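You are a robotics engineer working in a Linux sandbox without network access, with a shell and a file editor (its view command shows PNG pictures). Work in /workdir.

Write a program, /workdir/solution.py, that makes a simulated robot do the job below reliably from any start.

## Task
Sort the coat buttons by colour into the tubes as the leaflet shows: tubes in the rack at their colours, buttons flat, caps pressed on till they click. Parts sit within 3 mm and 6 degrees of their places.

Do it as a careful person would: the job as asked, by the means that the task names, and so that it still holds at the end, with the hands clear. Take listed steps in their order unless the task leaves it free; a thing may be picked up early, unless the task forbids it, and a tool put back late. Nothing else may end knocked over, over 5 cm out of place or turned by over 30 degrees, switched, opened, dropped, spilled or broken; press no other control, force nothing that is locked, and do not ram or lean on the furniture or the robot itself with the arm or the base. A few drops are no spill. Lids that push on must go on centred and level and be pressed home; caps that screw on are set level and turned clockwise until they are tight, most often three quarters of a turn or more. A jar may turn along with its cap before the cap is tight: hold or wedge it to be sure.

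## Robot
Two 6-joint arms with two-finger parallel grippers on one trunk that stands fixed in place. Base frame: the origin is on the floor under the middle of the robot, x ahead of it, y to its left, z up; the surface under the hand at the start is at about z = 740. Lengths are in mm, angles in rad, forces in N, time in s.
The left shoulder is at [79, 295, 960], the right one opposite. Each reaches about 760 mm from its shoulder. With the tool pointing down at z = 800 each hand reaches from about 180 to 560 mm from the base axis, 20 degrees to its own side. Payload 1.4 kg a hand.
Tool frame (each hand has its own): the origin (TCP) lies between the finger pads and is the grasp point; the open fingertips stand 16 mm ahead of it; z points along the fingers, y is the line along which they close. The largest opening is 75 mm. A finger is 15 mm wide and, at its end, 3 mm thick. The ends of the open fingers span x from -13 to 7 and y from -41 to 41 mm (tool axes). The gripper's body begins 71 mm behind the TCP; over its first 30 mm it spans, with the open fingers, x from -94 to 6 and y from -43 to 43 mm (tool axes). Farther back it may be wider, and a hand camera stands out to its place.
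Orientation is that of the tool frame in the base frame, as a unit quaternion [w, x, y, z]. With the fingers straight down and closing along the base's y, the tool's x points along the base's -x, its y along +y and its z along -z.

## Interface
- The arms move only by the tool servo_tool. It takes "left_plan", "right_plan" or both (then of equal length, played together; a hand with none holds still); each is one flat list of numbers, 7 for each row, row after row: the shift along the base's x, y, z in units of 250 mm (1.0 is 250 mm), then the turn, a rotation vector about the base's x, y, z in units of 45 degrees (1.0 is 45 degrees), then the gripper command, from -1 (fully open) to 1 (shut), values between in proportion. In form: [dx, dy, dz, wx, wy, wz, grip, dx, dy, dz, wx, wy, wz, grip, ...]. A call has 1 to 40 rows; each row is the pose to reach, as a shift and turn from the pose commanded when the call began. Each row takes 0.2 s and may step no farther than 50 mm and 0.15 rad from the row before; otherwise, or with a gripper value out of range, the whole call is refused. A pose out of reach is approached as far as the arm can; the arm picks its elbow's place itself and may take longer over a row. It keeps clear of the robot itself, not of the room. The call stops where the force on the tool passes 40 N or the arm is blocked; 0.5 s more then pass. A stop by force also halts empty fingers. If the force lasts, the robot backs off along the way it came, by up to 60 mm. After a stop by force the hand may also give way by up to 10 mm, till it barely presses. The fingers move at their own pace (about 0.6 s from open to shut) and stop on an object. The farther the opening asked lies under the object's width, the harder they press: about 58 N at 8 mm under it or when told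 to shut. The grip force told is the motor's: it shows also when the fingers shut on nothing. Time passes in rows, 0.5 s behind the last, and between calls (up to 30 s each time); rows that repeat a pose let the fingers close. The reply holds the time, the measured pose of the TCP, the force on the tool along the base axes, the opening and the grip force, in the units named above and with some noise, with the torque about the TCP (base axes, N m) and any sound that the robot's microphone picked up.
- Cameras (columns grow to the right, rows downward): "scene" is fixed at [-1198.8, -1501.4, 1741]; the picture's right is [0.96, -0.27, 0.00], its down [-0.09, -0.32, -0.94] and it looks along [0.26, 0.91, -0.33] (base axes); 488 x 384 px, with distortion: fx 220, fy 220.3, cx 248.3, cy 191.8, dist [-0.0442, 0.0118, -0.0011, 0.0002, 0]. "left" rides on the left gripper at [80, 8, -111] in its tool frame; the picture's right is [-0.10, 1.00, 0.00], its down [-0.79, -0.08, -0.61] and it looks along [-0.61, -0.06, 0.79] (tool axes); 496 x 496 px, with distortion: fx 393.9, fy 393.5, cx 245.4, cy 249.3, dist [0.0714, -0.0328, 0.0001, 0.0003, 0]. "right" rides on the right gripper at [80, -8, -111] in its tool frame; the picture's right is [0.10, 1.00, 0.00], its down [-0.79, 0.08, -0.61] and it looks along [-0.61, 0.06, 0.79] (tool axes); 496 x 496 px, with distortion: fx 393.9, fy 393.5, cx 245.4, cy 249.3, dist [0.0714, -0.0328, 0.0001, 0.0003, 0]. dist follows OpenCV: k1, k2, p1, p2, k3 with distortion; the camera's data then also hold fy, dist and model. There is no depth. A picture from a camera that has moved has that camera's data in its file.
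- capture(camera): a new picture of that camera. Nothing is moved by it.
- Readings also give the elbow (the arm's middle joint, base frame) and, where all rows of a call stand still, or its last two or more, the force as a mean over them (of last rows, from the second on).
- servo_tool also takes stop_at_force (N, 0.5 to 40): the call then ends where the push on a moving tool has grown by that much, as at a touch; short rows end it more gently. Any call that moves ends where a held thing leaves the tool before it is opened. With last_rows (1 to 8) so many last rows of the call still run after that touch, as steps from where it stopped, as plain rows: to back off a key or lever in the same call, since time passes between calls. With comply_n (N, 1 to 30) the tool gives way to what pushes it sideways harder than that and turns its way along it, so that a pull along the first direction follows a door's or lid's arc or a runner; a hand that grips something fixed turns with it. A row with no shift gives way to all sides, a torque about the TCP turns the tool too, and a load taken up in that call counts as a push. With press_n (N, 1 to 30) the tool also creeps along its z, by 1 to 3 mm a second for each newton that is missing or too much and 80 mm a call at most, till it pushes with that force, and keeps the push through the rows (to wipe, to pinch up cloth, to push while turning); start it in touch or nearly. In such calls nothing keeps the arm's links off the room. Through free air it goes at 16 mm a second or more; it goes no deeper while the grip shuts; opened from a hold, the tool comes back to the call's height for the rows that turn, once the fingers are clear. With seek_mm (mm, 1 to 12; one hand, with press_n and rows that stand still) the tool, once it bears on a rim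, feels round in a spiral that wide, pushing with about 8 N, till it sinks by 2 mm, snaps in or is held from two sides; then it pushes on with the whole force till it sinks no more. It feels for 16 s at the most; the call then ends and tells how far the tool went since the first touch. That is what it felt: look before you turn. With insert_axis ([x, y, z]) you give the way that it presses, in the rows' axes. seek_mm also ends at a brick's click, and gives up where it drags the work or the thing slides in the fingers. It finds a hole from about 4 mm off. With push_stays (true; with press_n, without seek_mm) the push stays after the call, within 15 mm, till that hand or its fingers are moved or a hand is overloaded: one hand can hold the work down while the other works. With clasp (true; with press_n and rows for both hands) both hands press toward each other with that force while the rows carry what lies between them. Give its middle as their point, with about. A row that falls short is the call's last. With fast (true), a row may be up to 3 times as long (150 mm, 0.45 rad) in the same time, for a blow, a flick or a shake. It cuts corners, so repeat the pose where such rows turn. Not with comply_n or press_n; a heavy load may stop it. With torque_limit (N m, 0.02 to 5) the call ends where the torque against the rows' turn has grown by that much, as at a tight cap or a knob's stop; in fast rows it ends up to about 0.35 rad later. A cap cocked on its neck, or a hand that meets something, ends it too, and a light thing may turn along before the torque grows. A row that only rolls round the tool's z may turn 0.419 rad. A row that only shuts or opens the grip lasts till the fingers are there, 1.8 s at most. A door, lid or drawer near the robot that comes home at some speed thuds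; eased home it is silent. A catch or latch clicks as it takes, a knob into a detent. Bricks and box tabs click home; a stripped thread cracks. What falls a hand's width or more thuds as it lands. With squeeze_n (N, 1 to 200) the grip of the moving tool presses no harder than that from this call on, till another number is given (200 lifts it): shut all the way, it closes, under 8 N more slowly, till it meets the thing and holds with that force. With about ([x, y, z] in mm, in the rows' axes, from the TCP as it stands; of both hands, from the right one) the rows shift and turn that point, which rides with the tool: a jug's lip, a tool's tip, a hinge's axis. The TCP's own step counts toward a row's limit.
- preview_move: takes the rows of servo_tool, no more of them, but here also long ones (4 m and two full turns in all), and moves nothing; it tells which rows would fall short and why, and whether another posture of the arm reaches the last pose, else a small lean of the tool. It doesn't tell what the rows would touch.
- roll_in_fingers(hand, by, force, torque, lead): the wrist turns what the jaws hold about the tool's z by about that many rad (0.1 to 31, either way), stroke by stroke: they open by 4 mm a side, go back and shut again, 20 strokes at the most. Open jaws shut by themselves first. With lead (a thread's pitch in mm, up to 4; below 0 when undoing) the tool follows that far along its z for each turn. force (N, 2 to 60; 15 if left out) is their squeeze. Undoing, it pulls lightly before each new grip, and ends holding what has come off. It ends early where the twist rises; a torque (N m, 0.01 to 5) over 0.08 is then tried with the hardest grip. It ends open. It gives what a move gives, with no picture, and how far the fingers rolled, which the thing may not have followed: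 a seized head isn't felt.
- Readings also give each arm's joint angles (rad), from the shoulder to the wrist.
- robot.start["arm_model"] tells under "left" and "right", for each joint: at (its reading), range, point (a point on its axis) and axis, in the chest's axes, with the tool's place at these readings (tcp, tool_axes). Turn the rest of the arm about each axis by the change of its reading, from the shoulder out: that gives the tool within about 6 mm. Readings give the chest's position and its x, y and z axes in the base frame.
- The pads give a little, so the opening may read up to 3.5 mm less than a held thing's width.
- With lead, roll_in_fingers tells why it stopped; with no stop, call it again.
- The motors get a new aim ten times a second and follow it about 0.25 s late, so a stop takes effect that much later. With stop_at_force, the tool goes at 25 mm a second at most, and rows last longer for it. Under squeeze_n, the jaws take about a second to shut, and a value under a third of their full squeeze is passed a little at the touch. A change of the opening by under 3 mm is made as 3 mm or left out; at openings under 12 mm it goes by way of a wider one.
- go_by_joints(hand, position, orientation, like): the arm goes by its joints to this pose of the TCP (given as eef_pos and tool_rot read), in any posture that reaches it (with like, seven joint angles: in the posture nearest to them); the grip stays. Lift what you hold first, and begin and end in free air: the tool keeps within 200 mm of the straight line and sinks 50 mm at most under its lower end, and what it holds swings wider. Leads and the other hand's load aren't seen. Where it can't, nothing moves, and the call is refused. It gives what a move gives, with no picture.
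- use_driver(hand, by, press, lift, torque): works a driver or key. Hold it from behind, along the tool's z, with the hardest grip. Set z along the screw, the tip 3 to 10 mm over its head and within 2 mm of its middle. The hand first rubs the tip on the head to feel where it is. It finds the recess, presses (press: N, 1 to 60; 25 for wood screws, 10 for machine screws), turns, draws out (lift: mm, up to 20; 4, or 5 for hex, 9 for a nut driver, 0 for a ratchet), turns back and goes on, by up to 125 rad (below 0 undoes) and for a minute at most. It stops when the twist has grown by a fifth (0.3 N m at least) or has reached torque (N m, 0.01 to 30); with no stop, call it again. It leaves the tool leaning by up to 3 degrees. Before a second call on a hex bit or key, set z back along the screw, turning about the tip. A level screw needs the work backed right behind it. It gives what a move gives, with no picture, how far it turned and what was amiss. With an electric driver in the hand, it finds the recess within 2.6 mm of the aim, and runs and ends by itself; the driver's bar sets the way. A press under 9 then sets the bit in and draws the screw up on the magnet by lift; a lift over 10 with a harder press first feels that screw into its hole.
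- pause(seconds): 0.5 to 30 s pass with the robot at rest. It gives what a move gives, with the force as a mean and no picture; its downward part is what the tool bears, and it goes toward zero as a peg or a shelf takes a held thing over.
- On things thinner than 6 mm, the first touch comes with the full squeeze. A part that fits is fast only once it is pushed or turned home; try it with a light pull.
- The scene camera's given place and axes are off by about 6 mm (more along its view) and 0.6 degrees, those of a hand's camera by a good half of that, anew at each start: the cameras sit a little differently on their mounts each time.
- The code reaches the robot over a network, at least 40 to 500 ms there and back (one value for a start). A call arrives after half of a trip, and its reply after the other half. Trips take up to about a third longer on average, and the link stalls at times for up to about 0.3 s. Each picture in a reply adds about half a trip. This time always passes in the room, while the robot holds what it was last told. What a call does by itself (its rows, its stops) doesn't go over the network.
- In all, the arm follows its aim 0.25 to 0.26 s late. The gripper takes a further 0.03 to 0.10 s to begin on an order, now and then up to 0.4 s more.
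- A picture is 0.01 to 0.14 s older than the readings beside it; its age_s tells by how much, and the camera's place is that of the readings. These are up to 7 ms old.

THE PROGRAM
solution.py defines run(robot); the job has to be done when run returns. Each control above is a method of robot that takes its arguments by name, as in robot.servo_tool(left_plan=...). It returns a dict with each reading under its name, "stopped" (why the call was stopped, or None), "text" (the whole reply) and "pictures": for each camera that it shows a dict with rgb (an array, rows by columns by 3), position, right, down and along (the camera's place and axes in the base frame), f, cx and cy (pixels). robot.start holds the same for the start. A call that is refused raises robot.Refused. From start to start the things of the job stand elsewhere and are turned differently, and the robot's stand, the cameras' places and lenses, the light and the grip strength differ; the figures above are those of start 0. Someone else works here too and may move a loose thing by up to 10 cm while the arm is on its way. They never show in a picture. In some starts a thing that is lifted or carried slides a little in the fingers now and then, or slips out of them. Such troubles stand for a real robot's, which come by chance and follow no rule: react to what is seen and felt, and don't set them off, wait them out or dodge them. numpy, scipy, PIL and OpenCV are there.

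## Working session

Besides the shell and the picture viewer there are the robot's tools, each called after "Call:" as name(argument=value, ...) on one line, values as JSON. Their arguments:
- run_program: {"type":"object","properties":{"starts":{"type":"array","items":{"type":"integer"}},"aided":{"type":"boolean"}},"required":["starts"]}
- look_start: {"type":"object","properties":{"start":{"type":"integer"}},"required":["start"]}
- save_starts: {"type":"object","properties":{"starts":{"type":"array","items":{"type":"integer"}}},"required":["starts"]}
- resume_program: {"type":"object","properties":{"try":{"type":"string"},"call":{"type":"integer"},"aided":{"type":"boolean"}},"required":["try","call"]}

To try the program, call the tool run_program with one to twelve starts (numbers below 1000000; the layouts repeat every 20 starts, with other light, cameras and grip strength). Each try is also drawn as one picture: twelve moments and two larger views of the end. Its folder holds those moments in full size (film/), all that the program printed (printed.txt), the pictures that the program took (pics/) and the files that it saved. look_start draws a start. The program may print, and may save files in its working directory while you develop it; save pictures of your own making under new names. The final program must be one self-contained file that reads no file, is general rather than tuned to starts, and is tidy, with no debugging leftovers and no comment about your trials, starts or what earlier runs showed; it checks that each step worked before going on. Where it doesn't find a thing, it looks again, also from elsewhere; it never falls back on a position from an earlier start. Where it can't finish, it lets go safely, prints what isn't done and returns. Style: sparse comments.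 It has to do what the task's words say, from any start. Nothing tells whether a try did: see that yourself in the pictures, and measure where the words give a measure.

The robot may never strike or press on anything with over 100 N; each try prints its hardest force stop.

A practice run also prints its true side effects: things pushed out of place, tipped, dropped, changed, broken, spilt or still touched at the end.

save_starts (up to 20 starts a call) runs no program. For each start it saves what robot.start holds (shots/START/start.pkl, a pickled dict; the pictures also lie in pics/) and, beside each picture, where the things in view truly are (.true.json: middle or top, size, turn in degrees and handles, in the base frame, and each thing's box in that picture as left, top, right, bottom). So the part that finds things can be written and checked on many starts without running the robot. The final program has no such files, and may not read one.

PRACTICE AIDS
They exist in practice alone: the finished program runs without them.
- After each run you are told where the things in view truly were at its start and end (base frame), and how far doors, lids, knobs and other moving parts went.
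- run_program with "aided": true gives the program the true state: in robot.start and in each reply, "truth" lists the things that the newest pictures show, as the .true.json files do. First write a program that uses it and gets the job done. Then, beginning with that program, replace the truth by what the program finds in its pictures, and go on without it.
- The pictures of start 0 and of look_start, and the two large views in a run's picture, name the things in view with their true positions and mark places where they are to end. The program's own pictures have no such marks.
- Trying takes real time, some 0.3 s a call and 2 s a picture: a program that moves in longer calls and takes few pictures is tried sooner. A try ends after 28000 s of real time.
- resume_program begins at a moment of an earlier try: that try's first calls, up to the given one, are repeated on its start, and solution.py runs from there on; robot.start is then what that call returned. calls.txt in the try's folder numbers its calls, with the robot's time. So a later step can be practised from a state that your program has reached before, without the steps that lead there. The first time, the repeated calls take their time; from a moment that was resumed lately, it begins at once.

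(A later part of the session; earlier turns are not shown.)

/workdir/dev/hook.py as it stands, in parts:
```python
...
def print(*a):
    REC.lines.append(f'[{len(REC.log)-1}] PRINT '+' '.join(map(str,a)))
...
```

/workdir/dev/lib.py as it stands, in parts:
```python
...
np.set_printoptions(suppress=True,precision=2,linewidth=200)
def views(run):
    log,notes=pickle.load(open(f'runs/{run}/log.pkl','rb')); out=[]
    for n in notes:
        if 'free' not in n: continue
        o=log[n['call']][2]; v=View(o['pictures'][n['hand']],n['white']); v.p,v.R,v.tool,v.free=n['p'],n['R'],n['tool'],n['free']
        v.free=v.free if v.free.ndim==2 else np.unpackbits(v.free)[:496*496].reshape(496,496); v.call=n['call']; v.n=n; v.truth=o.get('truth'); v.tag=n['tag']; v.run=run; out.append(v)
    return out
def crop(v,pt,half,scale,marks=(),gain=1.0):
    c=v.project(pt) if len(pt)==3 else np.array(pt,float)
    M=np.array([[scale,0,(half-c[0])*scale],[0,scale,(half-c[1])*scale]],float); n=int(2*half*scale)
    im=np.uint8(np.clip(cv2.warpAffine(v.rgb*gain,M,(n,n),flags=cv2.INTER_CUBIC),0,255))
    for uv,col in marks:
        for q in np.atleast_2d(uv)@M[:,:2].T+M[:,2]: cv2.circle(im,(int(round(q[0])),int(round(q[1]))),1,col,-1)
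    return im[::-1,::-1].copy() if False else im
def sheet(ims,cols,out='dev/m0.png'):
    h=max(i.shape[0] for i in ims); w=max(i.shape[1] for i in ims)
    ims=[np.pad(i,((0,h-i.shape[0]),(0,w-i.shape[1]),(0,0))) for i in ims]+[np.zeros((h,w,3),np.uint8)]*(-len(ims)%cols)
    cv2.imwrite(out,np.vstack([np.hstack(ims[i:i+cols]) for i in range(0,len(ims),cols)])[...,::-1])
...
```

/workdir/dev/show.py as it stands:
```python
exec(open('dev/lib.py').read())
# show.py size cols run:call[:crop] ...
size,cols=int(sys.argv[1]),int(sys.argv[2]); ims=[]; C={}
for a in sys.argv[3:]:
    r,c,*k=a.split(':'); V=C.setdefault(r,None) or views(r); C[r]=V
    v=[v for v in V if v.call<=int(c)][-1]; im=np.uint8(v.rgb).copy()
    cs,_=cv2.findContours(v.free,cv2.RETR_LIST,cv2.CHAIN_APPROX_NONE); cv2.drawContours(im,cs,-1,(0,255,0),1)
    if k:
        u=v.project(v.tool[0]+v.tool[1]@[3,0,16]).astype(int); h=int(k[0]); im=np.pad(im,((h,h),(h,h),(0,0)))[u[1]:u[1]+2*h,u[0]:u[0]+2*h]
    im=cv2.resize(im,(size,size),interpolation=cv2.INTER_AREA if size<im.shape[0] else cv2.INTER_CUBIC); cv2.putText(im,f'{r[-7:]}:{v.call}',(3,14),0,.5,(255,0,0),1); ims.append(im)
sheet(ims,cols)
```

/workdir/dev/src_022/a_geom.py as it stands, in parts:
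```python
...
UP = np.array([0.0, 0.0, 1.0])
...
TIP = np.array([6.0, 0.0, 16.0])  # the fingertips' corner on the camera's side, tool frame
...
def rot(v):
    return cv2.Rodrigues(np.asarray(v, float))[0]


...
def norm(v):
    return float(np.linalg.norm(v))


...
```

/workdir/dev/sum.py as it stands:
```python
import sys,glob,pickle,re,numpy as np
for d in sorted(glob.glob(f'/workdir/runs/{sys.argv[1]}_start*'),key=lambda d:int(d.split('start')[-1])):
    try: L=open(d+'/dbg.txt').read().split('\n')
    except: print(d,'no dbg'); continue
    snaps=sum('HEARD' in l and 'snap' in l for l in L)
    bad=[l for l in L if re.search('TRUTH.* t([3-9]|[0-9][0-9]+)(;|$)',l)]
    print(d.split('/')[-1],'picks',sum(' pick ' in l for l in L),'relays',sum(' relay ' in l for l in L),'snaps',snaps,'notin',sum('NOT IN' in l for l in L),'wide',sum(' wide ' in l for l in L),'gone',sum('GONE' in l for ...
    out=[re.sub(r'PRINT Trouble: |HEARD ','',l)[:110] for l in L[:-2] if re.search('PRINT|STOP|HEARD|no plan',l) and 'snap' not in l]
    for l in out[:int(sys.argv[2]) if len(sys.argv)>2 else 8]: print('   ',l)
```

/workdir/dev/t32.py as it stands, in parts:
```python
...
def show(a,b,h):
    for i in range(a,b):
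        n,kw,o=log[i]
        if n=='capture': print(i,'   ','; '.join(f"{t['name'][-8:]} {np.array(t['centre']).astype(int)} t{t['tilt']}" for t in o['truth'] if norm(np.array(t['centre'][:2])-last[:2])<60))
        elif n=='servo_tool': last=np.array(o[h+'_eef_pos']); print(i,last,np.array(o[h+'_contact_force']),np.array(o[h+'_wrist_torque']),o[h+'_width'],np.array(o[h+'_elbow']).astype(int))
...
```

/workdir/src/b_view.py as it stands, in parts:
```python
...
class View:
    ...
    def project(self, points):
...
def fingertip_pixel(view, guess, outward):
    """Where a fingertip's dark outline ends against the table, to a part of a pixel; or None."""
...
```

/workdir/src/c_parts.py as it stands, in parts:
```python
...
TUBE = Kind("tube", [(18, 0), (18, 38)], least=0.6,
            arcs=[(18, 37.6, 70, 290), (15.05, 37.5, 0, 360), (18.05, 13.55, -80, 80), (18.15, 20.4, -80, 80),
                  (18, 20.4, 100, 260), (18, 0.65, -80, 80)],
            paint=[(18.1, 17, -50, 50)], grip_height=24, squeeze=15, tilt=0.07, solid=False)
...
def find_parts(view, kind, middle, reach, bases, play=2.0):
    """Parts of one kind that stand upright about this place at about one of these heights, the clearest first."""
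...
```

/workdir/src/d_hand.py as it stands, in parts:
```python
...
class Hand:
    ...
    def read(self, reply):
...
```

```bash
cd /workdir; python3 dev/sum.py 025 14
```

```text
025_start20 picks 25 relays 4 snaps 4 notin 10 wide 13 gone 1 tilted 0 [1248] PRINT Done.
    [895] the cream button does not go into its place
025_start21 picks 20 relays 1 snaps 4 notin 0 wide 10 gone 0 tilted 2 [909] PRINT Done.
025_start22 picks 23 relays 4 snaps 4 notin 1 wide 7 gone 0 tilted 0 [1122] PRINT Done.
025_start24 picks 19 relays 0 snaps 4 notin 2 wide 8 gone 0 tilted 0 [951] PRINT Done.
025_start25 picks 27 relays 1 snaps 3 notin 64 wide 89 gone 0 tilted 0 [2189] PRINT Not done: the cream cap has not clicked
    [872] the blue cap does not go into its place
    [1076] the yellow cap does not go into its place
    [1242] the yellow cap does not go into its place
    [1399] the yellow cap does not go into its place
    [1769] the cream cap does not go into its place
    [1889] the cream cap does not go into its place
    [2037] the cream cap does not go into its place
    [2168] the cream cap does not go into its place
025_start27 picks 24 relays 0 snaps 3 notin 0 wide 3 gone 9 tilted 0 [914] PRINT Not done: the cream tube is not in the rack; the cream tube has 0 of its 2 but
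    [201] no loose cream tube is to be seen within reach
    [249] no loose cream tube is to be seen within reach
    [297] no loose cream tube is to be seen within reach
    [345] no loose cream tube is to be seen within reach
025_start32 picks 21 relays 2 snaps 4 notin 4 wide 12 gone 0 tilted 2 [1055] PRINT Done.
025_start33 picks 24 relays 2 snaps 3 notin 2 wide 12 gone 0 tilted 9 [1050] PRINT Not done: the yellow tube is not in the rack; the yellow tube has 0 of its 3 
    [84] STOP stopped in row 5 (right hand): the held thing left the tool; the commanded pose is now the measured 
    [84] the yellow tube slipped out of the fingers
    [146] no loose yellow tube is to be seen within reach
    [196] no loose yellow tube is to be seen within reach
    [246] no loose yellow tube is to be seen within reach
    [714] STOP stopped in row 2 (left hand): the held thing left the tool; the commanded pose is now the measured 
    [715] the cream button was missed
    [896] the fingers did not get down to the pink cap
```

```bash
cd /workdir && awk -F'[][]' '$2>=1655 && $2<=1720' runs/025_start25/dbg.txt | cut -c1-135 | head -36; awk -F'[][]' '$2>=150 && $2<=250' runs/025_start27/dbg.txt | grep -E "loose|pick|see" | cut -c1-150 | head -10
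```

```text
[1655] pick cream cap right pitch 5 swing 0.0
[1658]   see cream cap [2.3 0.8 0.8] z 746.1
[1662]   see cream cap [ 0.0  0.2 -0.2] z 746.0
[1665]   grip miss [-1.2  0.4 -0.9] width 41.7
[1670]   held [-0.1  0.1 -0.2] tilt 0.0 share 0.41 seen 0.57 w 41.7
[1670]   wide [ 1.3 -0.0 -2.9] tilt [ -0.1 -17.0   0.0] share 0.37 n 35 36
[1670]   tube [-0.3 -0.1 -0.0] tilt [ 0.1 -0.1] share 0.45 seen 0.30
[1670]   aim off [-3.5  0.4 19.6]
[1673]   held [-0.1  0.1 -0.1] tilt 0.0 share 0.30 seen 0.57 w 41.7
[1673]   wide [-1.1  0.7  0.4] tilt [ 0.7  1.5 -0.1] share 0.38 n 26 34
[1673]   tube [-0.2 -0.1 -0.0] tilt [ 0.1 -0.1] share 0.29 seen 0.29
[1673]   aim off [-1.6 -0.1  5.8]
[1677]     sink 5.8 1.9 2.1 1.7 2.0 | xy [-0.0  0.6] worst [0.0 0.0] N 3.2
[1678]   held [-0.1  0.1 -0.1] tilt 0.0 share 0.26 seen 0.57 w 41.7
[1678]   wide [-0.2  0.3 -0.4] tilt [ 0.4  1.1 -0.0] share 0.31 n 22 27
[1678]   tube [0.0 0.0 0.0] tilt [-0.1  0.1] share 0.43 seen 0.29
[1678]   aim off [-0.1 -0.2  1.7]
[1678]   NOT IN
[1690]     sink 5.4 4.9 5.1 4.2 1.3 1.3 2.5 2.2 2.1 1.8 1.8 | xy [-0.0  0.1] worst [0.0 0.0] N 3.5
[1691]   held [ 0.0  0.1 -0.1] tilt 0.1 share 0.31 seen 0.57 w 41.7
[1691]   wide [-0.2  0.4 -0.4] tilt [ 0.4  1.2 -0.0] share 0.32 n 27 28
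[1691]   tube [-0.2  0.1 -0.0] tilt [ 0.0 -0.1] share 0.43 seen 0.30
[1691]   aim off [ 0.9 -0.2  1.8]
[1691]   NOT IN
[1703]     sink 7.0 5.3 3.0 1.7 1.9 1.9 1.7 1.2 1.0 0.9 | xy [-0.5 -0.1] worst [0.5 0.1] N 4.2
[1704]   held [-0.1  0.0 -0.1] tilt 0.0 share 0.24 seen 0.57 w 41.7
[1704]   wide [ 0.8  0.6 -3.1] tilt [  0.5 -13.9  -0.1] share 0.33 n 21 32
[1704]   tube [ 0.0 -0.0  0.0] tilt [0.0 0.0] share 0.44 seen 0.28
[1704]   aim off [-0.5 -0.1  0.8]
[1704]   NOT IN
[150] pick cream tube left pitch 16 swing 0.0
[153]   see cream tube GONE
[165] loose pic2 240 -238, yec5 454 -241, blc3 311 -239, crc4 383 -240, crt4 312 -169
[168] pick cream tube left pitch 18 swing 0.0
[171]   see cream tube GONE
[196] loose pic2 240 -238, yec5 454 -241, blc3 311 -239, crc4 383 -240, crt1 315 -161
[198] pick cream tube left pitch 16 swing 0.0
[201]   see cream tube GONE
[201] PRINT Trouble: no loose cream tube is to be seen within reach
[213] loose pic2 241 -237, yec5 454 -241, blc3 311 -239, crc4 383 -240, crt4 312 -169
```

```bash
cd /workdir && python3 dev/show.py 380 4 025_start25:1670 025_start25:1678 025_start25:1691:130 025_start25:1020:130 025_start27:153 025_start27:171 025_start33:99 025_start33:103; python3 - <<'E'
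exec(open('/workdir/dev/lib.py').read())
log,notes=pickle.load(open('runs/025_start25/log.pkl','rb'))
for n in notes:
    if n['tag']=='aim' and n['kind']=='cap' and (n['call']<830 or 1660<n['call']<1720 or 960<n['call']<1030):
        T=[t for t in n['truth'] if norm(np.array(t['centre'][:2])-n['hole'][:2])<20 and 'rack' not in t['name']]
        b=[t for t in T if 'cap' in t['name']]; tb=[t for t in T if 'tube' == t['name'][-4:]]
        H=rot(UP*n['heading'])
        if b and tb: print(n['call'],n['colour'],np.degrees(n['pitch']).round(),(n['rel']@H).round(1),((np.array(b[0]['centre'])-tb[0]['centre']-UP*26.5)@H).round(1),b[0]['tilt'],tb[0]['tilt'])
print([ (n['call'],n['share'],n['seen'],n['colour']) for n in pickle.load(open('runs/025_start27/log.pkl','rb'))[1] if n['tag']=='cand' and n['call'] in (153,171)])
E
```

```text
701 blue 21.0 [-1.4  0.6 25.2] [-0.6  3.6 24.5] 1 0
704 blue 21.0 [-1.3  0.7  5.6] [0.1 2.8 4.5] 1 0
711 blue 21.0 [1.8 0.4 0.3] [ 2.9  2.7 -0.5] 2 1
730 blue 21.0 [ 2.9 -1.8 -2. ] [ 3.6  0.6 -2.5] 8 0
760 blue 21.0 [ 3.1 -1.7 -1.9] [ 3.6  0.6 -2.5] 9 0
793 blue 21.0 [1.4 0.7 1.1] [1.5 2.8 0.5] 9 0
818 blue 21.0 [ 2.5 -1.8 -2. ] [ 2.9  1.3 -2.5] 8 0
[(153, np.float64(0.44672131147540983), np.float64(1.0), None), (153, np.float64(0.430327868852459), np.float64(1.0), 'cream'), (153, np.float64(0.3155737704918033), np.float64(1.0), 'cream'), (171, np.float64(0.4426229508196721), np.float64(1.0), None), (171, np.float64(0.4139344262295082), np.float64(1.0), 'cream'), (171, np.float64(0.38524590163934425), np.float64(1.0), 'cream')]bash:  6453 Killed                     python3 dev/show.py 380 4 025_start25:1670 025_start25:1678 025_start25:1691:130 025_start25:1020:130 025_start27:153 025_start27:171 025_start33:99 025_start33:103
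```

View /workdir/dev/m0.png

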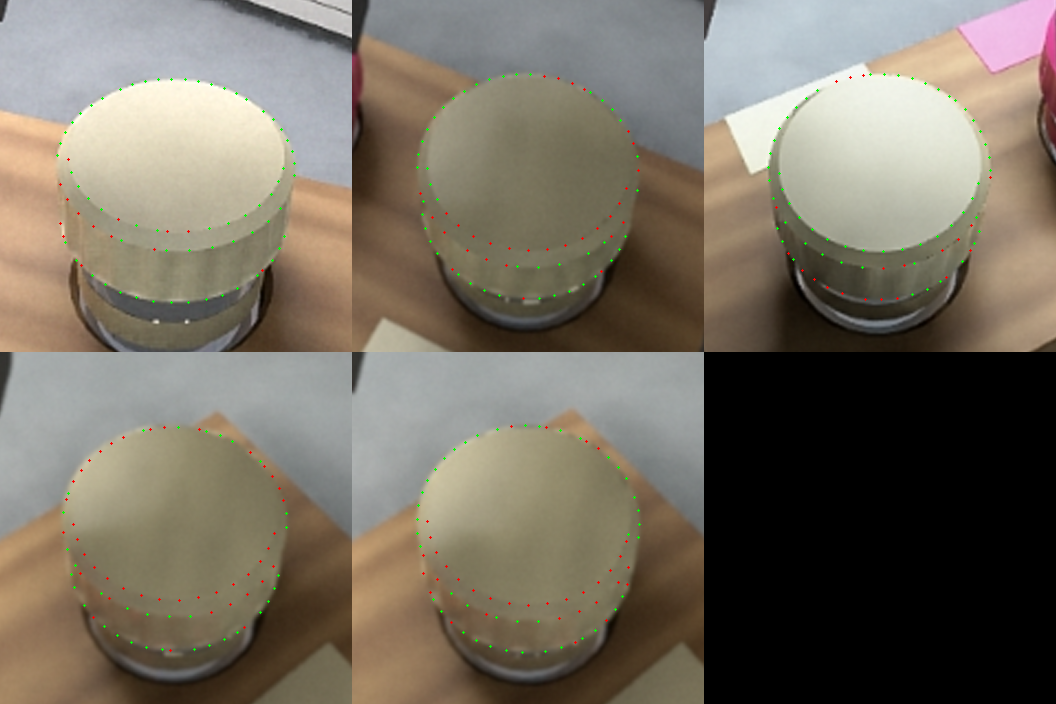

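```bash
cd /workdir && python3 - <<'E'
s=open('dev/lib.py').read()
s=s.replace("def views(run):","def views(run,calls=None):").replace("""    for n in notes:
        if 'free' not in n: continue
""","""    have=[n['call'] for n in notes if 'free' in n]; want=calls and {max(h for h in have if h<=c) for c in calls}
    for n in notes:
        if 'free' not in n or (want and n['call'] not in want): continue
""")
open('dev/lib.py','w').write(s)
s=open('dev/show.py').read()
s=s.replace("V=C.setdefault(r,None) or views(r); C[r]=V","V=C.get(r) or views(r,[int(b.split(':')[1]) for b in sys.argv[3:] if b.startswith(r+':')]); C[r]=V")
open('dev/show.py','w').write(s)
E
free -m | head -2; df -h /workdir | tail -1; du -sh runs; python3 dev/show.py 380 4 025_start25:1670 025_start25:1678 025_start25:704:130 025_start25:730:130 025_start27:153 025_start27:171 025_start33:99 025_start33:103
```

```text
               total        used        free      shared  buff/cache   available
Mem:            3984         366        3214          13         625        3618
/dev/vda        252G  7.3G   74G   9% /
5.4G	runs
```

View /workdir/dev/m0.png

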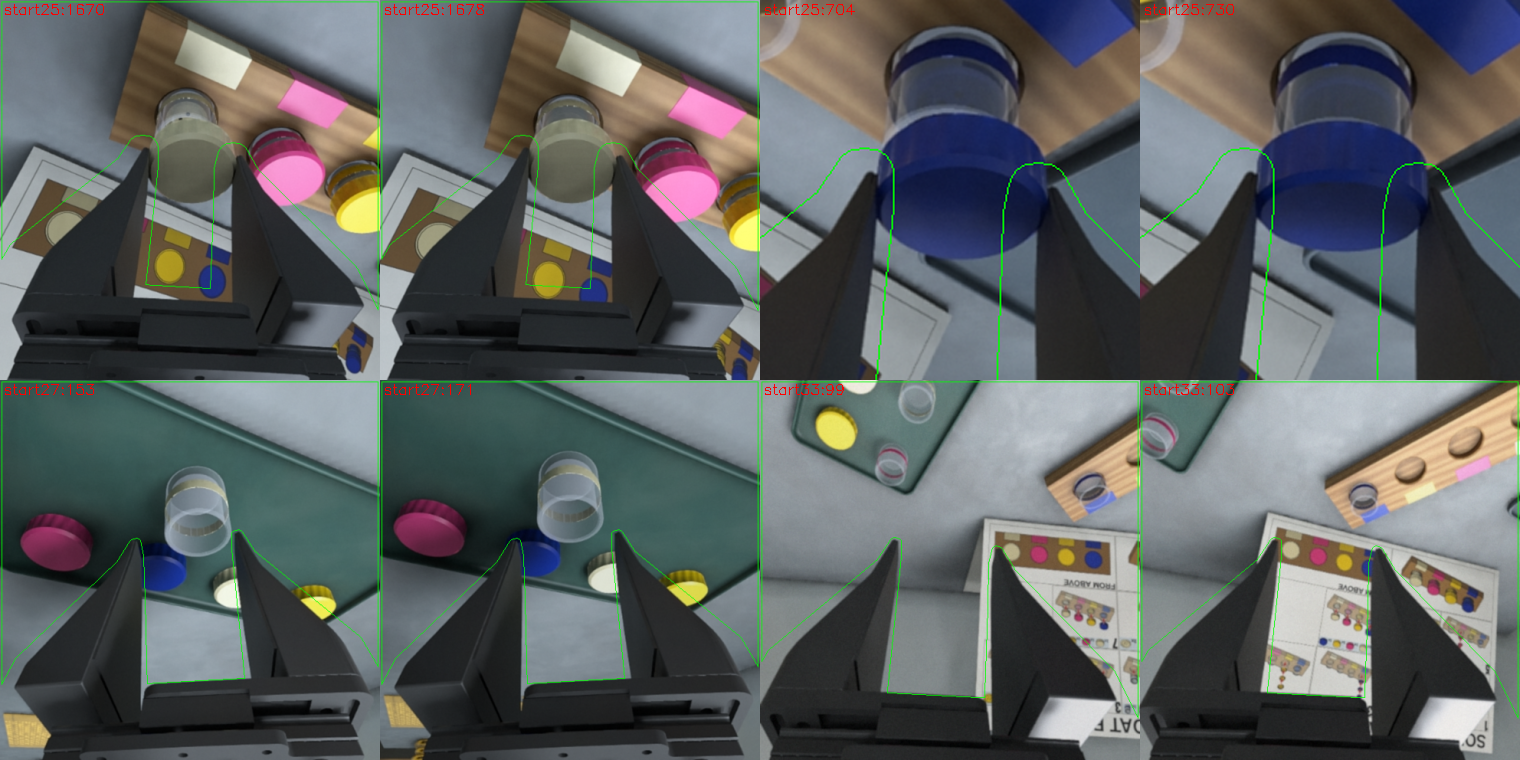

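```bash
cd /workdir && cat > dev/t43.py <<'E'
exec(open('dev/lib.py').read())
V=[v for v in views('025_start25',range(4,42)) if v.n['hand']=='right'][:6]; ims=[]
for v in V:
    p,R=v.tool; out=[]
    for side in (1,-1):
        tip=p+R@(TIP+[0,side*(v.n['w']/2+1.1),0]); g=v.project(tip); o=g-v.project(tip-10*R[:,2]+side*R[:,1])
        px=fingertip_pixel(v,g,o/norm(o)); out.append(None if px is None else (px-g).round(1))
        ims.append(crop(v,g,45,1.4,[(g,(0,255,0))]+([] if px is None else [(px,(255,0,0))])))
    print(v.call,out)
sheet(ims,12)
for v in views('025_start27',[153,171]):
    tip=v.tool[0]+v.tool[1]@[3,0,16]
    for b in (726,732,738,744,750,756,762):
        print(v.call,b,[(str(f),f.t.round(1)) for f in find_parts(v,TUBE,np.array([312,-169,744.]),22,[b],3.)],end='; ')
    print()
E
python3 dev/t43.py
```

```text
18 [array([ 7.5, -0.5]), None]
20 [array([7.9, 0.7]), None]
22 [array([7.8, 0.5]), None]
24 [None, None]
26 [array([-25.7,  12.9]), array([5.6, 0.4])]
29 [array([  5.5, -13.2]), None]
153 726 []; 153 732 []; 153 738 []; 153 744 [('cream tube', array([ 315.4, -169.2,  750.8]))]; 153 750 [('cream tube', array([ 315.3, -168.9,  751.1]))]; 153 756 [('cream tube', array([ 314.9, -167.8,  752.1]))]; 153 762 []; 
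171 726 []; 171 732 []; 171 738 []; 171 744 [('cream tube', array([ 314.9, -169.6,  750.5]))]; 171 750 [('cream tube', array([ 314.8, -169.4,  750.8]))]; 171 756 [('cream tube', array([ 314.7, -169.2,  751. ]))]; 171 762 []; 
```

View /workdir/dev/m0.png

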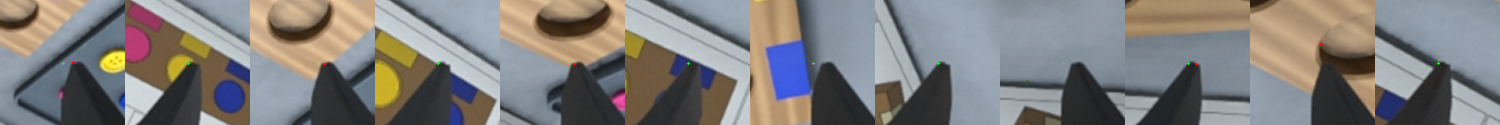

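```bash
cd /workdir && wc -l src/*.py dev/hook.py dev/mk.sh && cat src/a_geom.py src/b_view.py
```

```text
  102 src/a_geom.py
  247 src/b_view.py
  162 src/c_parts.py
  310 src/d_hand.py
  667 src/e_job.py
   43 dev/hook.py
    2 dev/mk.sh
 1533 total
"""Sort coat buttons into tubes by colour: tubes into the rack, buttons in, caps pressed on.

The joint readings are some degrees off, so each arm is calibrated against the rack as its camera
sees it, and every grasp and release is aimed from a close picture.
"""
from collections import Counter

import cv2
import numpy as np
from scipy.spatial.transform import Rotation

UP = np.array([0.0, 0.0, 1.0])
COLOURS = ("blue", "yellow", "pink", "cream")  # the leaflet's order, also along the rack
BUTTON_COUNT = dict(blue=3, yellow=3, pink=3, cream=2)

TABLE_Z, TRAY_Z, RACK_Z = 740.0, 744.0, 764.0
HOLE_DEPTH, TUBE_FLOOR, CAP_DEPTH = 12.0, 4.0, 8.7
CARRY_Z = 835.0  # aimed at this height, a load clears capped tubes though the arm sags
RACK_HALF = (140.0, 40.0)
HOLES = {c: np.array([u, 6.0, 0.0]) for c, u in zip(COLOURS, (-99.0, -33.0, 33.0, 99.0))}
LABEL_HALF, LABEL_BACK = 19.0, -22.0

MAX_OPENING = 75.0
TIP = np.array([6.0, 0.0, 16.0])  # the fingertips' corner on the camera's side, tool frame
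DOWN = np.diag([-1.0, 1.0, -1.0])


class Trouble(Exception):
    """A step that did not work out."""


def rot(v):
    return cv2.Rodrigues(np.asarray(v, float))[0]


def rotvec(R):
    return Rotation.from_matrix(R).as_rotvec()


def norm(v):
    return float(np.linalg.norm(v))


def wrap(a):
    return (a + np.pi) % (2 * np.pi) - np.pi


def attitude(heading, pitch):
    """Tool axes with the jaws level and the fingers pitched from straight down toward the heading."""
    return rot(UP * heading) @ rot([0, -pitch, 0]) @ DOWN


def heading_of(R):
    return np.arctan2(-R[0, 1], R[1, 1])


def pitch_of(R):
    return np.arctan2(-R[2, 0], -R[2, 2])


class Chain:
    """Nominal kinematics of one arm."""

    JOINTS = [0, 1, 3, 4, 5, 6]

    def __init__(self, model, chest):
        self.rest = np.array(model["at"])[self.JOINTS]
        self.limits = np.array(model["range"])[self.JOINTS]
        self.points = np.array(model["point"])[self.JOINTS] + chest
        axes = np.array(model["axis"])[self.JOINTS]
        self.axes = axes / np.linalg.norm(axes, axis=1)[:, None]
        self.tcp = np.array(model["tcp"]) + chest
        self.tool = Rotation.from_matrix(np.array(model["tool_axes"]).T).as_matrix()
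        self.shoulder = self.points[0]

    def forward(self, q):
        """Tool position and axes, and the Jacobian."""
        R, t = np.eye(3), np.zeros(3)
        points, axes = np.empty((6, 3)), np.empty((6, 3))
        for i in range(6):
            points[i], axes[i] = R @ self.points[i] + t, R @ self.axes[i]
            R = R @ rot(self.axes[i] * (q[i] - self.rest[i]))
            t = points[i] - R @ self.points[i]
        p = R @ self.tcp + t
        return p, R @ self.tool, np.vstack([np.cross(axes, p - points).T, axes.T])

    def inverse(self, p, R, q, forward=None):
        """Joint angles near q that give this pose, or None."""
        weight = np.array([1, 1, 1, 200, 200, 200.0])
        for _ in range(40):
            p1, R1, J = (forward or self.forward)(q)
            error = np.r_[p - p1, rotvec(R @ R1.T)] * weight
            if norm(error) < 0.02:
                return q
            J = J * weight[:, None]
            step = np.linalg.solve(J.T @ J + 10 * np.eye(6), J.T @ error)
            moved = np.clip(q + step * min(1, 0.5 / np.abs(step).max()), *self.limits.T)
            if norm(moved - q) < 1e-6:
                break
            q = moved
        return None


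def finger_hulls(width):
    """Convex pieces of the fingers and the gripper's body, in the tool frame."""
    levels = [[(6, 16, 2.2), (-3, 16, 2.2)], [(6.3, -2, 5.5), (-17, -2, 5.5)],
              [(7, -52, 28), (-62, -52, 28)], [(7, -74, 28), (-94, -74, 28)]]
    hulls = [np.array([(x, side * (width / 2 + k * thick), z) for x, z, thick in a + b for k in (0, 1)])
             for side in (1, -1) for a, b in zip(levels, levels[1:])]
    return hulls + [np.array([(x, y, z) for x in (7, -94) for y in (-46, 46) for z in (-64, -95)])]


def sample(image, uv):
    """The image's values at these pixel positions."""
    flat = np.asarray(uv, np.float32).reshape(-1, 2)
    grid = np.pad(flat, ((0, -len(flat) % 256), (0, 0))).reshape(-1, 256, 2)
    out = cv2.remap(image, grid, None, cv2.INTER_LINEAR, borderValue=0)
    return out.reshape(-1, *image.shape[2:])[:len(flat)].reshape(*uv.shape[:-1], *image.shape[2:])


class View:
    """A picture with the camera's place and a mask of what the gripper leaves free."""

    def __init__(self, picture, white):
        self.K = np.array([[picture["f"], 0, picture["cx"]],
                           [0, picture.get("fy", picture["f"]), picture["cy"]], [0, 0, 1]])
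        self.dist = np.array(picture.get("dist", np.zeros(5)), float)
        self.rgb = np.asarray(picture["rgb"], np.float32)
        self.white = white
        self.image = cv2.GaussianBlur(self.rgb, (0, 0), 0.7) / np.float32(white)
        self.free = np.zeros(self.rgb.shape[:2], np.uint8)
        self.free[2:-2, 2:-2] = 1
        self.p, self.R = np.zeros(3), np.eye(3)

    def depth(self, points):
        return (points - self.p) @ self.R[:, 2]

    def project(self, points):
        local = (np.asarray(points, float) - self.p) @ self.R
        z = np.maximum(local[..., 2], 1)
        x, y = local[..., 0] / z, local[..., 1] / z
        r2 = np.minimum(x * x + y * y, 1.5)
        k1, k2, p1, p2, k3 = self.dist
        gain = 1 + r2 * (k1 + r2 * (k2 + r2 * k3))
        u = x * gain + 2 * p1 * x * y + p2 * (r2 + 2 * x * x)
        v = y * gain + 2 * p2 * x * y + p1 * (r2 + 2 * y * y)
        uv = np.stack([u * self.K[0, 0] + self.K[0, 2], v * self.K[1, 1] + self.K[1, 2]], -1)
        return np.clip(uv, -5000, 5000)

    def rays(self, uv):
        flat = cv2.undistortPoints(np.asarray(uv, float).reshape(-1, 1, 2), self.K, self.dist).reshape(-1, 2)
        return np.c_[flat, np.ones(len(flat))] @ self.R.T

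    def without(self, hulls, margin):
        """The free mask less the outlines of these convex point sets."""
        covered = np.zeros_like(self.free)
        for hull in hulls:
            hull = hull[self.depth(hull) > 10]
            if len(hull) > 2:
                cv2.fillConvexPoly(covered, cv2.convexHull(np.round(self.project(hull)).astype(np.int32)), 1)
        disc = cv2.getStructuringElement(cv2.MORPH_ELLIPSE, (2 * margin + 1,) * 2)
        return self.free * (cv2.dilate(covered, disc) == 0)

    def top_down(self, origin, size, pitch, z):
        """The picture as laid on the level plane at z, and where it is valid."""
        x, y = np.meshgrid(*[origin[i] + np.arange(size[i]) * pitch for i in (0, 1)])
        points = np.stack([x, y, np.full_like(x, z)], -1)
        uv = self.project(points)
        return sample(self.image, uv), (sample(self.free, uv) > 0) & (self.depth(points) > 20)


class Fit:
    """Pose of an edge model in a picture, refined from a guess with the covariance `prior`.

    `model(eye)` gives edge points and tangents in the thing's frame, as seen from `eye` in that frame.
    """

    def __init__(self, view, model, t0, R0, prior, start=3.0, free=None, faint=0.8):
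        free = view.free if free is None else free
        stiffness = np.linalg.inv(prior)
        x = np.zeros(6)
        scales = [s for s in (14, 10, 7, 5, 3.5, 2.5, 1.7, 1.2) if s <= start] + [1.0, 0.8, 0.8]
        for scale in scales:
            t, R = t0 + x[:3], rot(x[3:]) @ R0
            points, tangents = model((view.p - t) @ R)
            arms = points @ R.T
            uv = view.project(arms + t)
            along = view.project(arms + t + 0.2 * tangents @ R.T) - uv
            normal = np.c_[along[:, 1], -along[:, 0]] / (np.linalg.norm(along, axis=1)[:, None] + 1e-9)
            shift = np.stack([((view.project(arms + t + 0.1 * e) - uv) * normal).sum(1) * 10 for e in np.eye(3)], 1)
            J = np.c_[shift, np.cross(arms, shift)]
            offset, strength, seen = self.find_edges(view, free, uv, normal, scale)
            seen &= view.depth(arms + t) > 30
            trust = np.clip(strength / faint, 0, 1) ** 2 * seen
            step = np.zeros(6)
            for _ in range(5):
                w = trust / (1 + ((offset - J @ step) / (0.6 * scale)) ** 2) ** 2 / (1.5 * scale) ** 2
                info = J.T @ (J * w[:, None])
                step = np.linalg.solve(info + stiffness, J.T @ (w * offset) - stiffness @ x)
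            x = x + step
        self.t, self.R, self.x = t0 + x[:3], rot(x[3:]) @ R0, x
        self.info, self.cov = info, np.linalg.inv(info + stiffness)
        self.uv, self.residual, self.visible = uv + normal * offset[:, None], offset - J @ step, seen
        self.on_edge = seen & (trust > 0.2) & (np.abs(self.residual) < 1.0)
        self.count = int(self.on_edge.sum())
        self.share = self.count / max(1, seen.sum())
        self.seen = seen.mean()

    @staticmethod
    def find_edges(view, free, uv, normal, scale):
        step = 0.5 if scale < 3 else 1.0
        k = int(np.ceil((2.5 * scale + 2) / step))
        s = np.arange(-k, k + 1) * step
        line = uv[:, None] + normal[:, None] * s[None, :, None]
        ok = sample(free, line) > 0
        values = sample(view.image, line)
        level = cv2.blur(values, (int(8 / step) + 1, 1))
        slope = np.linalg.norm(np.gradient(values, step, axis=1) / np.sqrt(4 * level + 20), axis=2)
        rows = np.arange(len(uv))
        i = np.clip((slope * ok * np.exp(-0.5 * (s / (1.5 * scale + 0.5)) ** 2)).argmax(1), 1, len(s) - 2)
        for _ in range(3):
            here = slope[rows, i]
            i = np.clip(i + (slope[rows, i + 1] > here) - (slope[rows, i - 1] > here), 1, len(s) - 2)
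        a, b, c = slope[rows, i - 1], slope[rows, i], slope[rows, i + 1]
        offset = s[i] + step * np.clip(0.5 * (a - c) / np.minimum(a - 2 * b + c, -1e-6), -1, 1)
        near = int(2 / step)
        return offset, b * ok[rows, i], ok[:, k - near:k + near + 1].all(1)


def spread(*sigmas):
    return np.diag(np.array(sigmas, float) ** 2)


def segment(a, b, step):
    a, b = np.array(a, float), np.array(b, float)
    n = max(2, int(norm(b - a) / step))
    return a + (np.arange(n)[:, None] + 0.5) / n * (b - a), np.tile((b - a) / norm(b - a), (n, 1))


def circle(radius, z, angles):
    c, s = np.cos(angles), np.sin(angles)
    return np.c_[radius * c, radius * s, z + 0 * c], np.c_[-s, c, 0 * c]


def joined(pieces):
    return np.vstack([p[0] for p in pieces]), np.vstack([p[1] for p in pieces])


def rack_edges():
    a, b = RACK_HALF
    corners = [(-a, b, 0), (a, b, 0), (a, -b, 0), (-a, -b, 0), (-a, b, 0)]
    pieces = [segment(p, q, 3) for p, q in zip(corners, corners[1:])]
    for u, _, _ in HOLES.values():
        left, right = u - LABEL_HALF, u + LABEL_HALF
        corners = [(left, -b, 0), (left, LABEL_BACK, 0), (right, LABEL_BACK, 0), (right, -b, 0)]
        pieces += [segment(p, q, 2) for p, q in zip(corners, corners[1:])]
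    return joined(pieces)


RACK_EDGES = rack_edges()


def rack_model(eye):
    pieces = [RACK_EDGES]
    for hole in HOLES.values():
        away = np.arctan2(*(hole - eye)[1::-1])
        for radius, z, half in ((20, 0, 180), (18.4, -1.6, 80)):
            points, tangents = circle(radius, z, away + np.radians(np.arange(-half, half, 8.0)))
            pieces.append((points + hole, tangents))
    return joined(pieces)


def search_rack(view):
    """Rough place and turn of the rack: its wood and labels matched in a top-down map."""
    pitch, reach = 3.0, 168.0
    origin = np.array([130.0, -380.0]) - reach
    image, valid = view.top_down(origin, (295, 366), pitch, RACK_Z)
    r, g, b = np.moveaxis(image, -1, 0)
    total = r + g + b + 30
    rg, gb = (r - g) / total, (g - b) / total
    wood = (rg > 0.035) & (gb > 0.03) & (r > 60)
    blue, yellow, pink = rg + gb < -0.12, (gb > 0.08) & (rg <= 0.035), (rg > 0.06) & (gb < 0)
    maps = [np.float32(m & valid) for m in (wood, blue, yellow, pink, ~(wood | blue | yellow | pink))]
    x, y = np.meshgrid(*[np.arange(-reach, reach + 1, pitch)] * 2)
    best = (-np.inf, None, None)
    for yaw in np.radians(np.arange(0, 360, 5)):
        u, v = x * np.cos(yaw) + y * np.sin(yaw), y * np.cos(yaw) - x * np.sin(yaw)
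        inside = 1.0 * ((abs(u) < RACK_HALF[0]) & (abs(v) < RACK_HALF[1]))
        around = ((abs(u) < RACK_HALF[0] + 15) & (abs(v) < RACK_HALF[1] + 15)) - inside
        labels = [inside * (abs(u - h[0]) < LABEL_HALF) * (v < LABEL_BACK) for h in HOLES.values()]
        kernels = [inside - around - 1.5 * sum(labels), 3 * labels[0], 3 * labels[1], 3 * labels[2],
                   2 * labels[3] - inside]
        score = sum(cv2.matchTemplate(m, np.float32(k), cv2.TM_CCORR) for m, k in zip(maps, kernels))
        _, top, _, at = cv2.minMaxLoc(score)
        if top > best[0]:
            best = (top, np.r_[origin + reach + np.array(at) * pitch, RACK_Z], yaw)
    return best[0] * pitch ** 2 / (4 * RACK_HALF[0] * RACK_HALF[1]), best[1], best[2]


def fit_rack_widely(view, t, yaw, free=None):
    """The best rack fit from several guesses of the camera's tilt and distance."""
    guesses = [(np.zeros(3), 1.0)] + [(0.07 * np.array([np.cos(a), np.sin(a), 0]), k)
                                      for a in np.arange(4) * np.pi / 2 for k in (0.95, 1.05)]
    best = None
    for tilt, k in guesses:
        fit = Fit(view, rack_model, view.p + (t - view.p) * k, rot(tilt) @ rot(UP * yaw),
                  spread(25, 25, 25, 0.08, 0.08, 0.08), start=10, free=free)
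        if best is None or fit.count > best.count:
            best = fit
        if best.share > 0.93:
            break
    return best


def table_white(view):
    """The camera's colour cast, from the grey that fills most of the picture."""
    pixels = view.rgb[view.free > 0]
    pixels = pixels[(pixels.min(1) > 70) & (pixels.max(1) < 245)]
    tint = pixels / pixels.mean(1, keepdims=True)
    tint = tint[np.abs(tint - 1).max(1) < 0.2]
    if len(tint) < 2000:
        return np.ones(3)
    white = np.median(tint, 0)
    for _ in range(5):
        white = np.median(tint[np.argsort(np.abs(tint - white).sum(1))[:len(tint) // 3]], 0)
    return white


def fingertip_pixel(view, guess, outward):
    """Where a fingertip's dark outline ends against the table, to a part of a pixel; or None."""
    grey = view.rgb.mean(2)
    across = np.array([-outward[1], outward[0]])
    a, b = np.meshgrid(np.arange(-32, 32, 0.25), np.arange(-32, 40, 0.25))
    patch = sample(grey, guess + a[..., None] * across - b[..., None] * outward)
    dark, bright = np.percentile(patch, 4), np.median(patch[:40])
    if bright < dark + 35:
        return None
    _, labels = cv2.connectedComponents(np.uint8(patch < (dark + bright) / 2))
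    base = labels[-1][labels[-1] > 0]
    if not len(base):
        return None
    finger = labels == np.bincount(base).argmax()
    widths = finger.sum(1) / 4
    top = int(np.argmax(widths >= 3.5))
    if top < 8 or top + 24 >= len(widths) or not 5 < widths[top + 16] < 16:
        return None
    middle = a[top + 6:top + 12][finger[top + 6:top + 12]].mean()
    return guess + middle * across - b[top, 0] * outward
```

```bash
cd /workdir && cat src/c_parts.py
```

```text
class Kind:
    """A round part. Arcs are (radius, height, from, to), in degrees from the side that faces the eye."""

    def __init__(self, name, profile, least, arcs, paint, grip_height, squeeze, tilt, solid=True):
        self.name, self.profile, self.solid = name, np.array(profile, float), solid
        self.radius, self.height = self.profile.max(0)
        self.least, self.arcs, self.paint = least, arcs, paint
        self.grip_height, self.squeeze = grip_height, squeeze
        self.tilt = tilt  # how far off level it may be put in its place

    @staticmethod
    def sweep(arcs, eye):
        facing = np.arctan2(eye[1], eye[0])
        return [circle(r, z, facing + np.radians(np.arange(a, b, 5.0) + 2.5)) for r, z, a, b in arcs]

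    def edges(self, eye):
        pieces = self.sweep(self.arcs, eye)
        if self.solid:
            angles = np.radians(np.arange(0, 360, 4.0))
            r, z = self.profile.T
            toward = eye[0] * np.cos(angles) + eye[1] * np.sin(angles)
            k = ((r - toward[:, None]) / np.maximum(eye[2] - z, 1)).argmax(1)
            pieces.append(circle(r[k], z[k], angles))
        return joined(pieces)

    def hull(self, t, R):
        return joined([circle(r, z, np.arange(24) * np.pi / 12) for r, z in self.profile])[0] @ R.T + t


BUTTON = Kind("button", [(12.3, 0.2), (13.62, 1.52), (14, 3.2), (13.13, 5.28), (11.5, 6)], least=0.75,
              arcs=[], paint=[(8, 5, 0, 360), (12, 5.5, 0, 360), (14, 3.5, -60, 60)],
              grip_height=1.1, squeeze=30, tilt=0.17)
TUBE = Kind("tube", [(18, 0), (18, 38)], least=0.6,
            arcs=[(18, 37.6, 70, 290), (15.05, 37.5, 0, 360), (18.05, 13.55, -80, 80), (18.15, 20.4, -80, 80),
                  (18, 20.4, 100, 260), (18, 0.65, -80, 80)],
            paint=[(18.1, 17, -50, 50)], grip_height=24, squeeze=15, tilt=0.07, solid=False)
CAP = Kind("cap", [(21.2, 0.4), (21.4, 12.8), (19.3, 15)], least=0.72,
           arcs=[(21.4, 12.9, -70, 70), (19.4, 15, -80, 80)],
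           paint=[(10, 15, 0, 360), (20.4, 14, -90, 90), (21.5, 9, -60, 60)],
           grip_height=5, squeeze=20, tilt=0.07)


def seated_tube_edges(eye):
    return joined(Kind.sweep(TUBE.arcs[:-1], eye))


def outline_scores(view, kind, places):
    """How well the picture's edges run along those of such a part, stood at each of these places: 0 to 1."""
    blur = max(0.6, 0.5 * view.K[0, 0] / norm(view.p - places.mean(0)))
    image = cv2.GaussianBlur(np.sqrt(view.image + 5), (0, 0), blur)
    gx, gy = (cv2.Sobel(image, cv2.CV_32F, *d, scale=blur / 8) for d in ((1, 0), (0, 1)))
    c, s = (gx * gx - gy * gy).sum(2), 2 * (gx * gy).sum(2)
    free = np.float32(view.free)
    field = np.dstack([c * free / (np.hypot(c, s) + 0.01), s * free / (np.hypot(c, s) + 0.01), free])
    facing = (view.p - places) @ [1, 1j, 0]
    eye = np.array([np.median(np.abs(facing)), 0, view.p[2] - places[0, 2]])
    facing /= np.abs(facing) + 1e-9
    points, tangents = (a[::3] for a in kind.edges(eye))
    total = seen = 0
    for point, tangent in zip(points, tangents):
        spot, along = facing * complex(*point[:2]), facing * complex(*tangent[:2])
        spot = places + np.c_[spot.real, spot.imag, np.full(len(places), point[2])]
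        uv = view.project(spot)
        along = (view.project(spot + 0.3 * np.c_[along.real, along.imag, 0 * along.real]) - uv) @ [1, 1j]
        wave = -(along / (np.abs(along) + 1e-9)) ** 2
        found = sample(field, uv)
        total, seen = total + found[:, 0] * wave.real + found[:, 1] * wave.imag, seen + found[:, 2]
    return total / np.maximum(seen, 0.8 * len(points))


class Part:
    """A part with the middle of its foot at t and its axes R."""

    def __init__(self, kind, colour, t, R=np.eye(3)):
        self.kind, self.colour, self.t, self.R = kind, colour, t, R
        self.sure = False  # from afar, yellow and cream look alike
        self.sightings = 1
        self.blocked = []  # headings in which the fingers did not get down to it

    def may_be(self, colour):
        return colour == self.colour or (not self.sure and {colour, self.colour} == {"yellow", "cream"})

    def __str__(self):
        return f"{self.colour} {self.kind.name}"


def colour_at(view, points):
    """The colour that shows best at these points, where gloss has not whitened it; or None."""
    uv = view.project(points)
    paint = sample(view.image, uv)[sample(view.free, uv) > 0] + 3
    if len(paint) < 8:
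        return None
    saturation = 1 - paint.min(1) / paint.max(1)
    best = np.median(paint[saturation >= np.percentile(saturation, 70)], 0)
    hue, saturation, _ = cv2.cvtColor(np.float32([[best]]), cv2.COLOR_RGB2HSV)[0, 0]
    if 205 < hue < 260 and saturation > 0.3:
        return "blue"
    if hue > 305 and saturation > 0.25:
        return "pink"
    if 15 < hue < 85 and saturation > 0.07:
        return "yellow" if saturation > 0.39 else "cream"
    return None


def colour_of(view, kind, t, R=np.eye(3)):
    return colour_at(view, joined(kind.sweep(kind.paint, (view.p - t) @ R))[0] @ R.T + t)


def labels_agree(view, t, R):
    """Whether the labels in view have their colours, as they would not on a rack taken one hole off."""
    patch = np.array([(u, v, 0) for u in range(-12, 13, 4) for v in (-35, -31, -27)])
    found = [(colour_at(view, (patch + [hole[0], 0, 0]) @ R.T + t), colour) for colour, hole in HOLES.items()]
    return sum(2 * (seen == colour) - 1 for seen, colour in found if seen in ("blue", "pink")) >= 0


def find_parts(view, kind, middle, reach, bases, play=2.0):
    """Parts of one kind that stand upright about this place at about one of these heights, the clearest first."""
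    close = reach < 60
    pitch, least = (1.0, kind.least - 0.12) if close else (1.5, kind.least)
    x, y = np.meshgrid(*[middle[i] + np.arange(-reach, reach, pitch) for i in (0, 1)])
    fits = []
    for base in bases:
        places, scores = np.stack([x, y, np.full_like(x, base)], -1), np.zeros(x.shape, np.float32)
        shown = (sample(view.free, view.project(places)) > 0) | close
        if shown.any():
            scores[shown] = outline_scores(view, kind, places[shown])
        peaks = (scores == cv2.dilate(scores, np.ones((int(24 / pitch) + 1,) * 2))) & (scores > least)
        fits += [Fit(view, kind.edges, guess, np.eye(3), spread(3, 3, play, 0.005, 0.005, 0.001), start=2.5)
                 for guess in places[peaks]]
    parts = []
    for fit in sorted(fits, key=lambda fit: -fit.share):
        colour = colour_of(view, kind, fit.t)
        dbg('cand', kind=kind.name, share=fit.share, seen=fit.seen, t=fit.t, colour=colour, dist=norm(view.p - fit.t))  #dbg
        if (colour and fit.seen > 0.6 and fit.share > (0.33 if kind.solid else 0.58)
                and all(norm((fit.t - part.t)[:2]) > kind.radius for part in parts)):
            parts.append(Part(kind, colour, fit.t))
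    return parts


def holes_score(view, t):
    """How clearly three of the four holes of a button show, were it lying flat at t."""
    x, y = np.meshgrid(*[np.arange(-8, 8.1, 0.25)] * 2)
    patch = np.log(sample(view.image.max(2), view.project(t + np.stack([x, y, 0 * x + 4.6], -1))) + 20)
    around = np.round(8 * circle(1, 0, np.arange(8) * np.pi / 4)[0][:, :2]).astype(int)
    dark = np.sort([np.roll(patch, shift, (0, 1)) for shift in around], 0)[1] - patch
    shifts = np.stack(np.meshgrid(*[np.arange(-5, 6)] * 2), -1).reshape(-1, 1, 1, 2)
    angles = np.radians(np.arange(0, 90, 6))[:, None] + np.arange(4) * np.pi / 2
    holes = 32 + shifts + 15.6 * np.stack([np.cos(angles), np.sin(angles)], -1)
    return np.sort(sample(dark, holes), -1)[..., 1].max()


def plain_table(view, middle):
    """Points of the table about this place, with how far around each it is bare."""
    origin, pitch = middle[:2] - 200, 2.0
    image, valid = view.top_down(origin, (200, 200), pitch, TABLE_Z)
    grey = valid & (image.min(2) > 0.78 * image.max(2)) & (image.max(2) > 50)
    shade = cv2.GaussianBlur(np.log(image.mean(2) + 20), (0, 0), 1)
    smooth = np.hypot(*np.gradient(shade)) < 0.025
    room = cv2.distanceTransform(np.pad(np.uint8(grey & smooth), 1), cv2.DIST_L2, 5)[1:-1, 1:-1] * pitch
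    return [(np.r_[origin + pitch * np.array([i, j]), TABLE_Z], room[j, i])
            for j in range(0, 200, 5) for i in range(0, 200, 5)]
```

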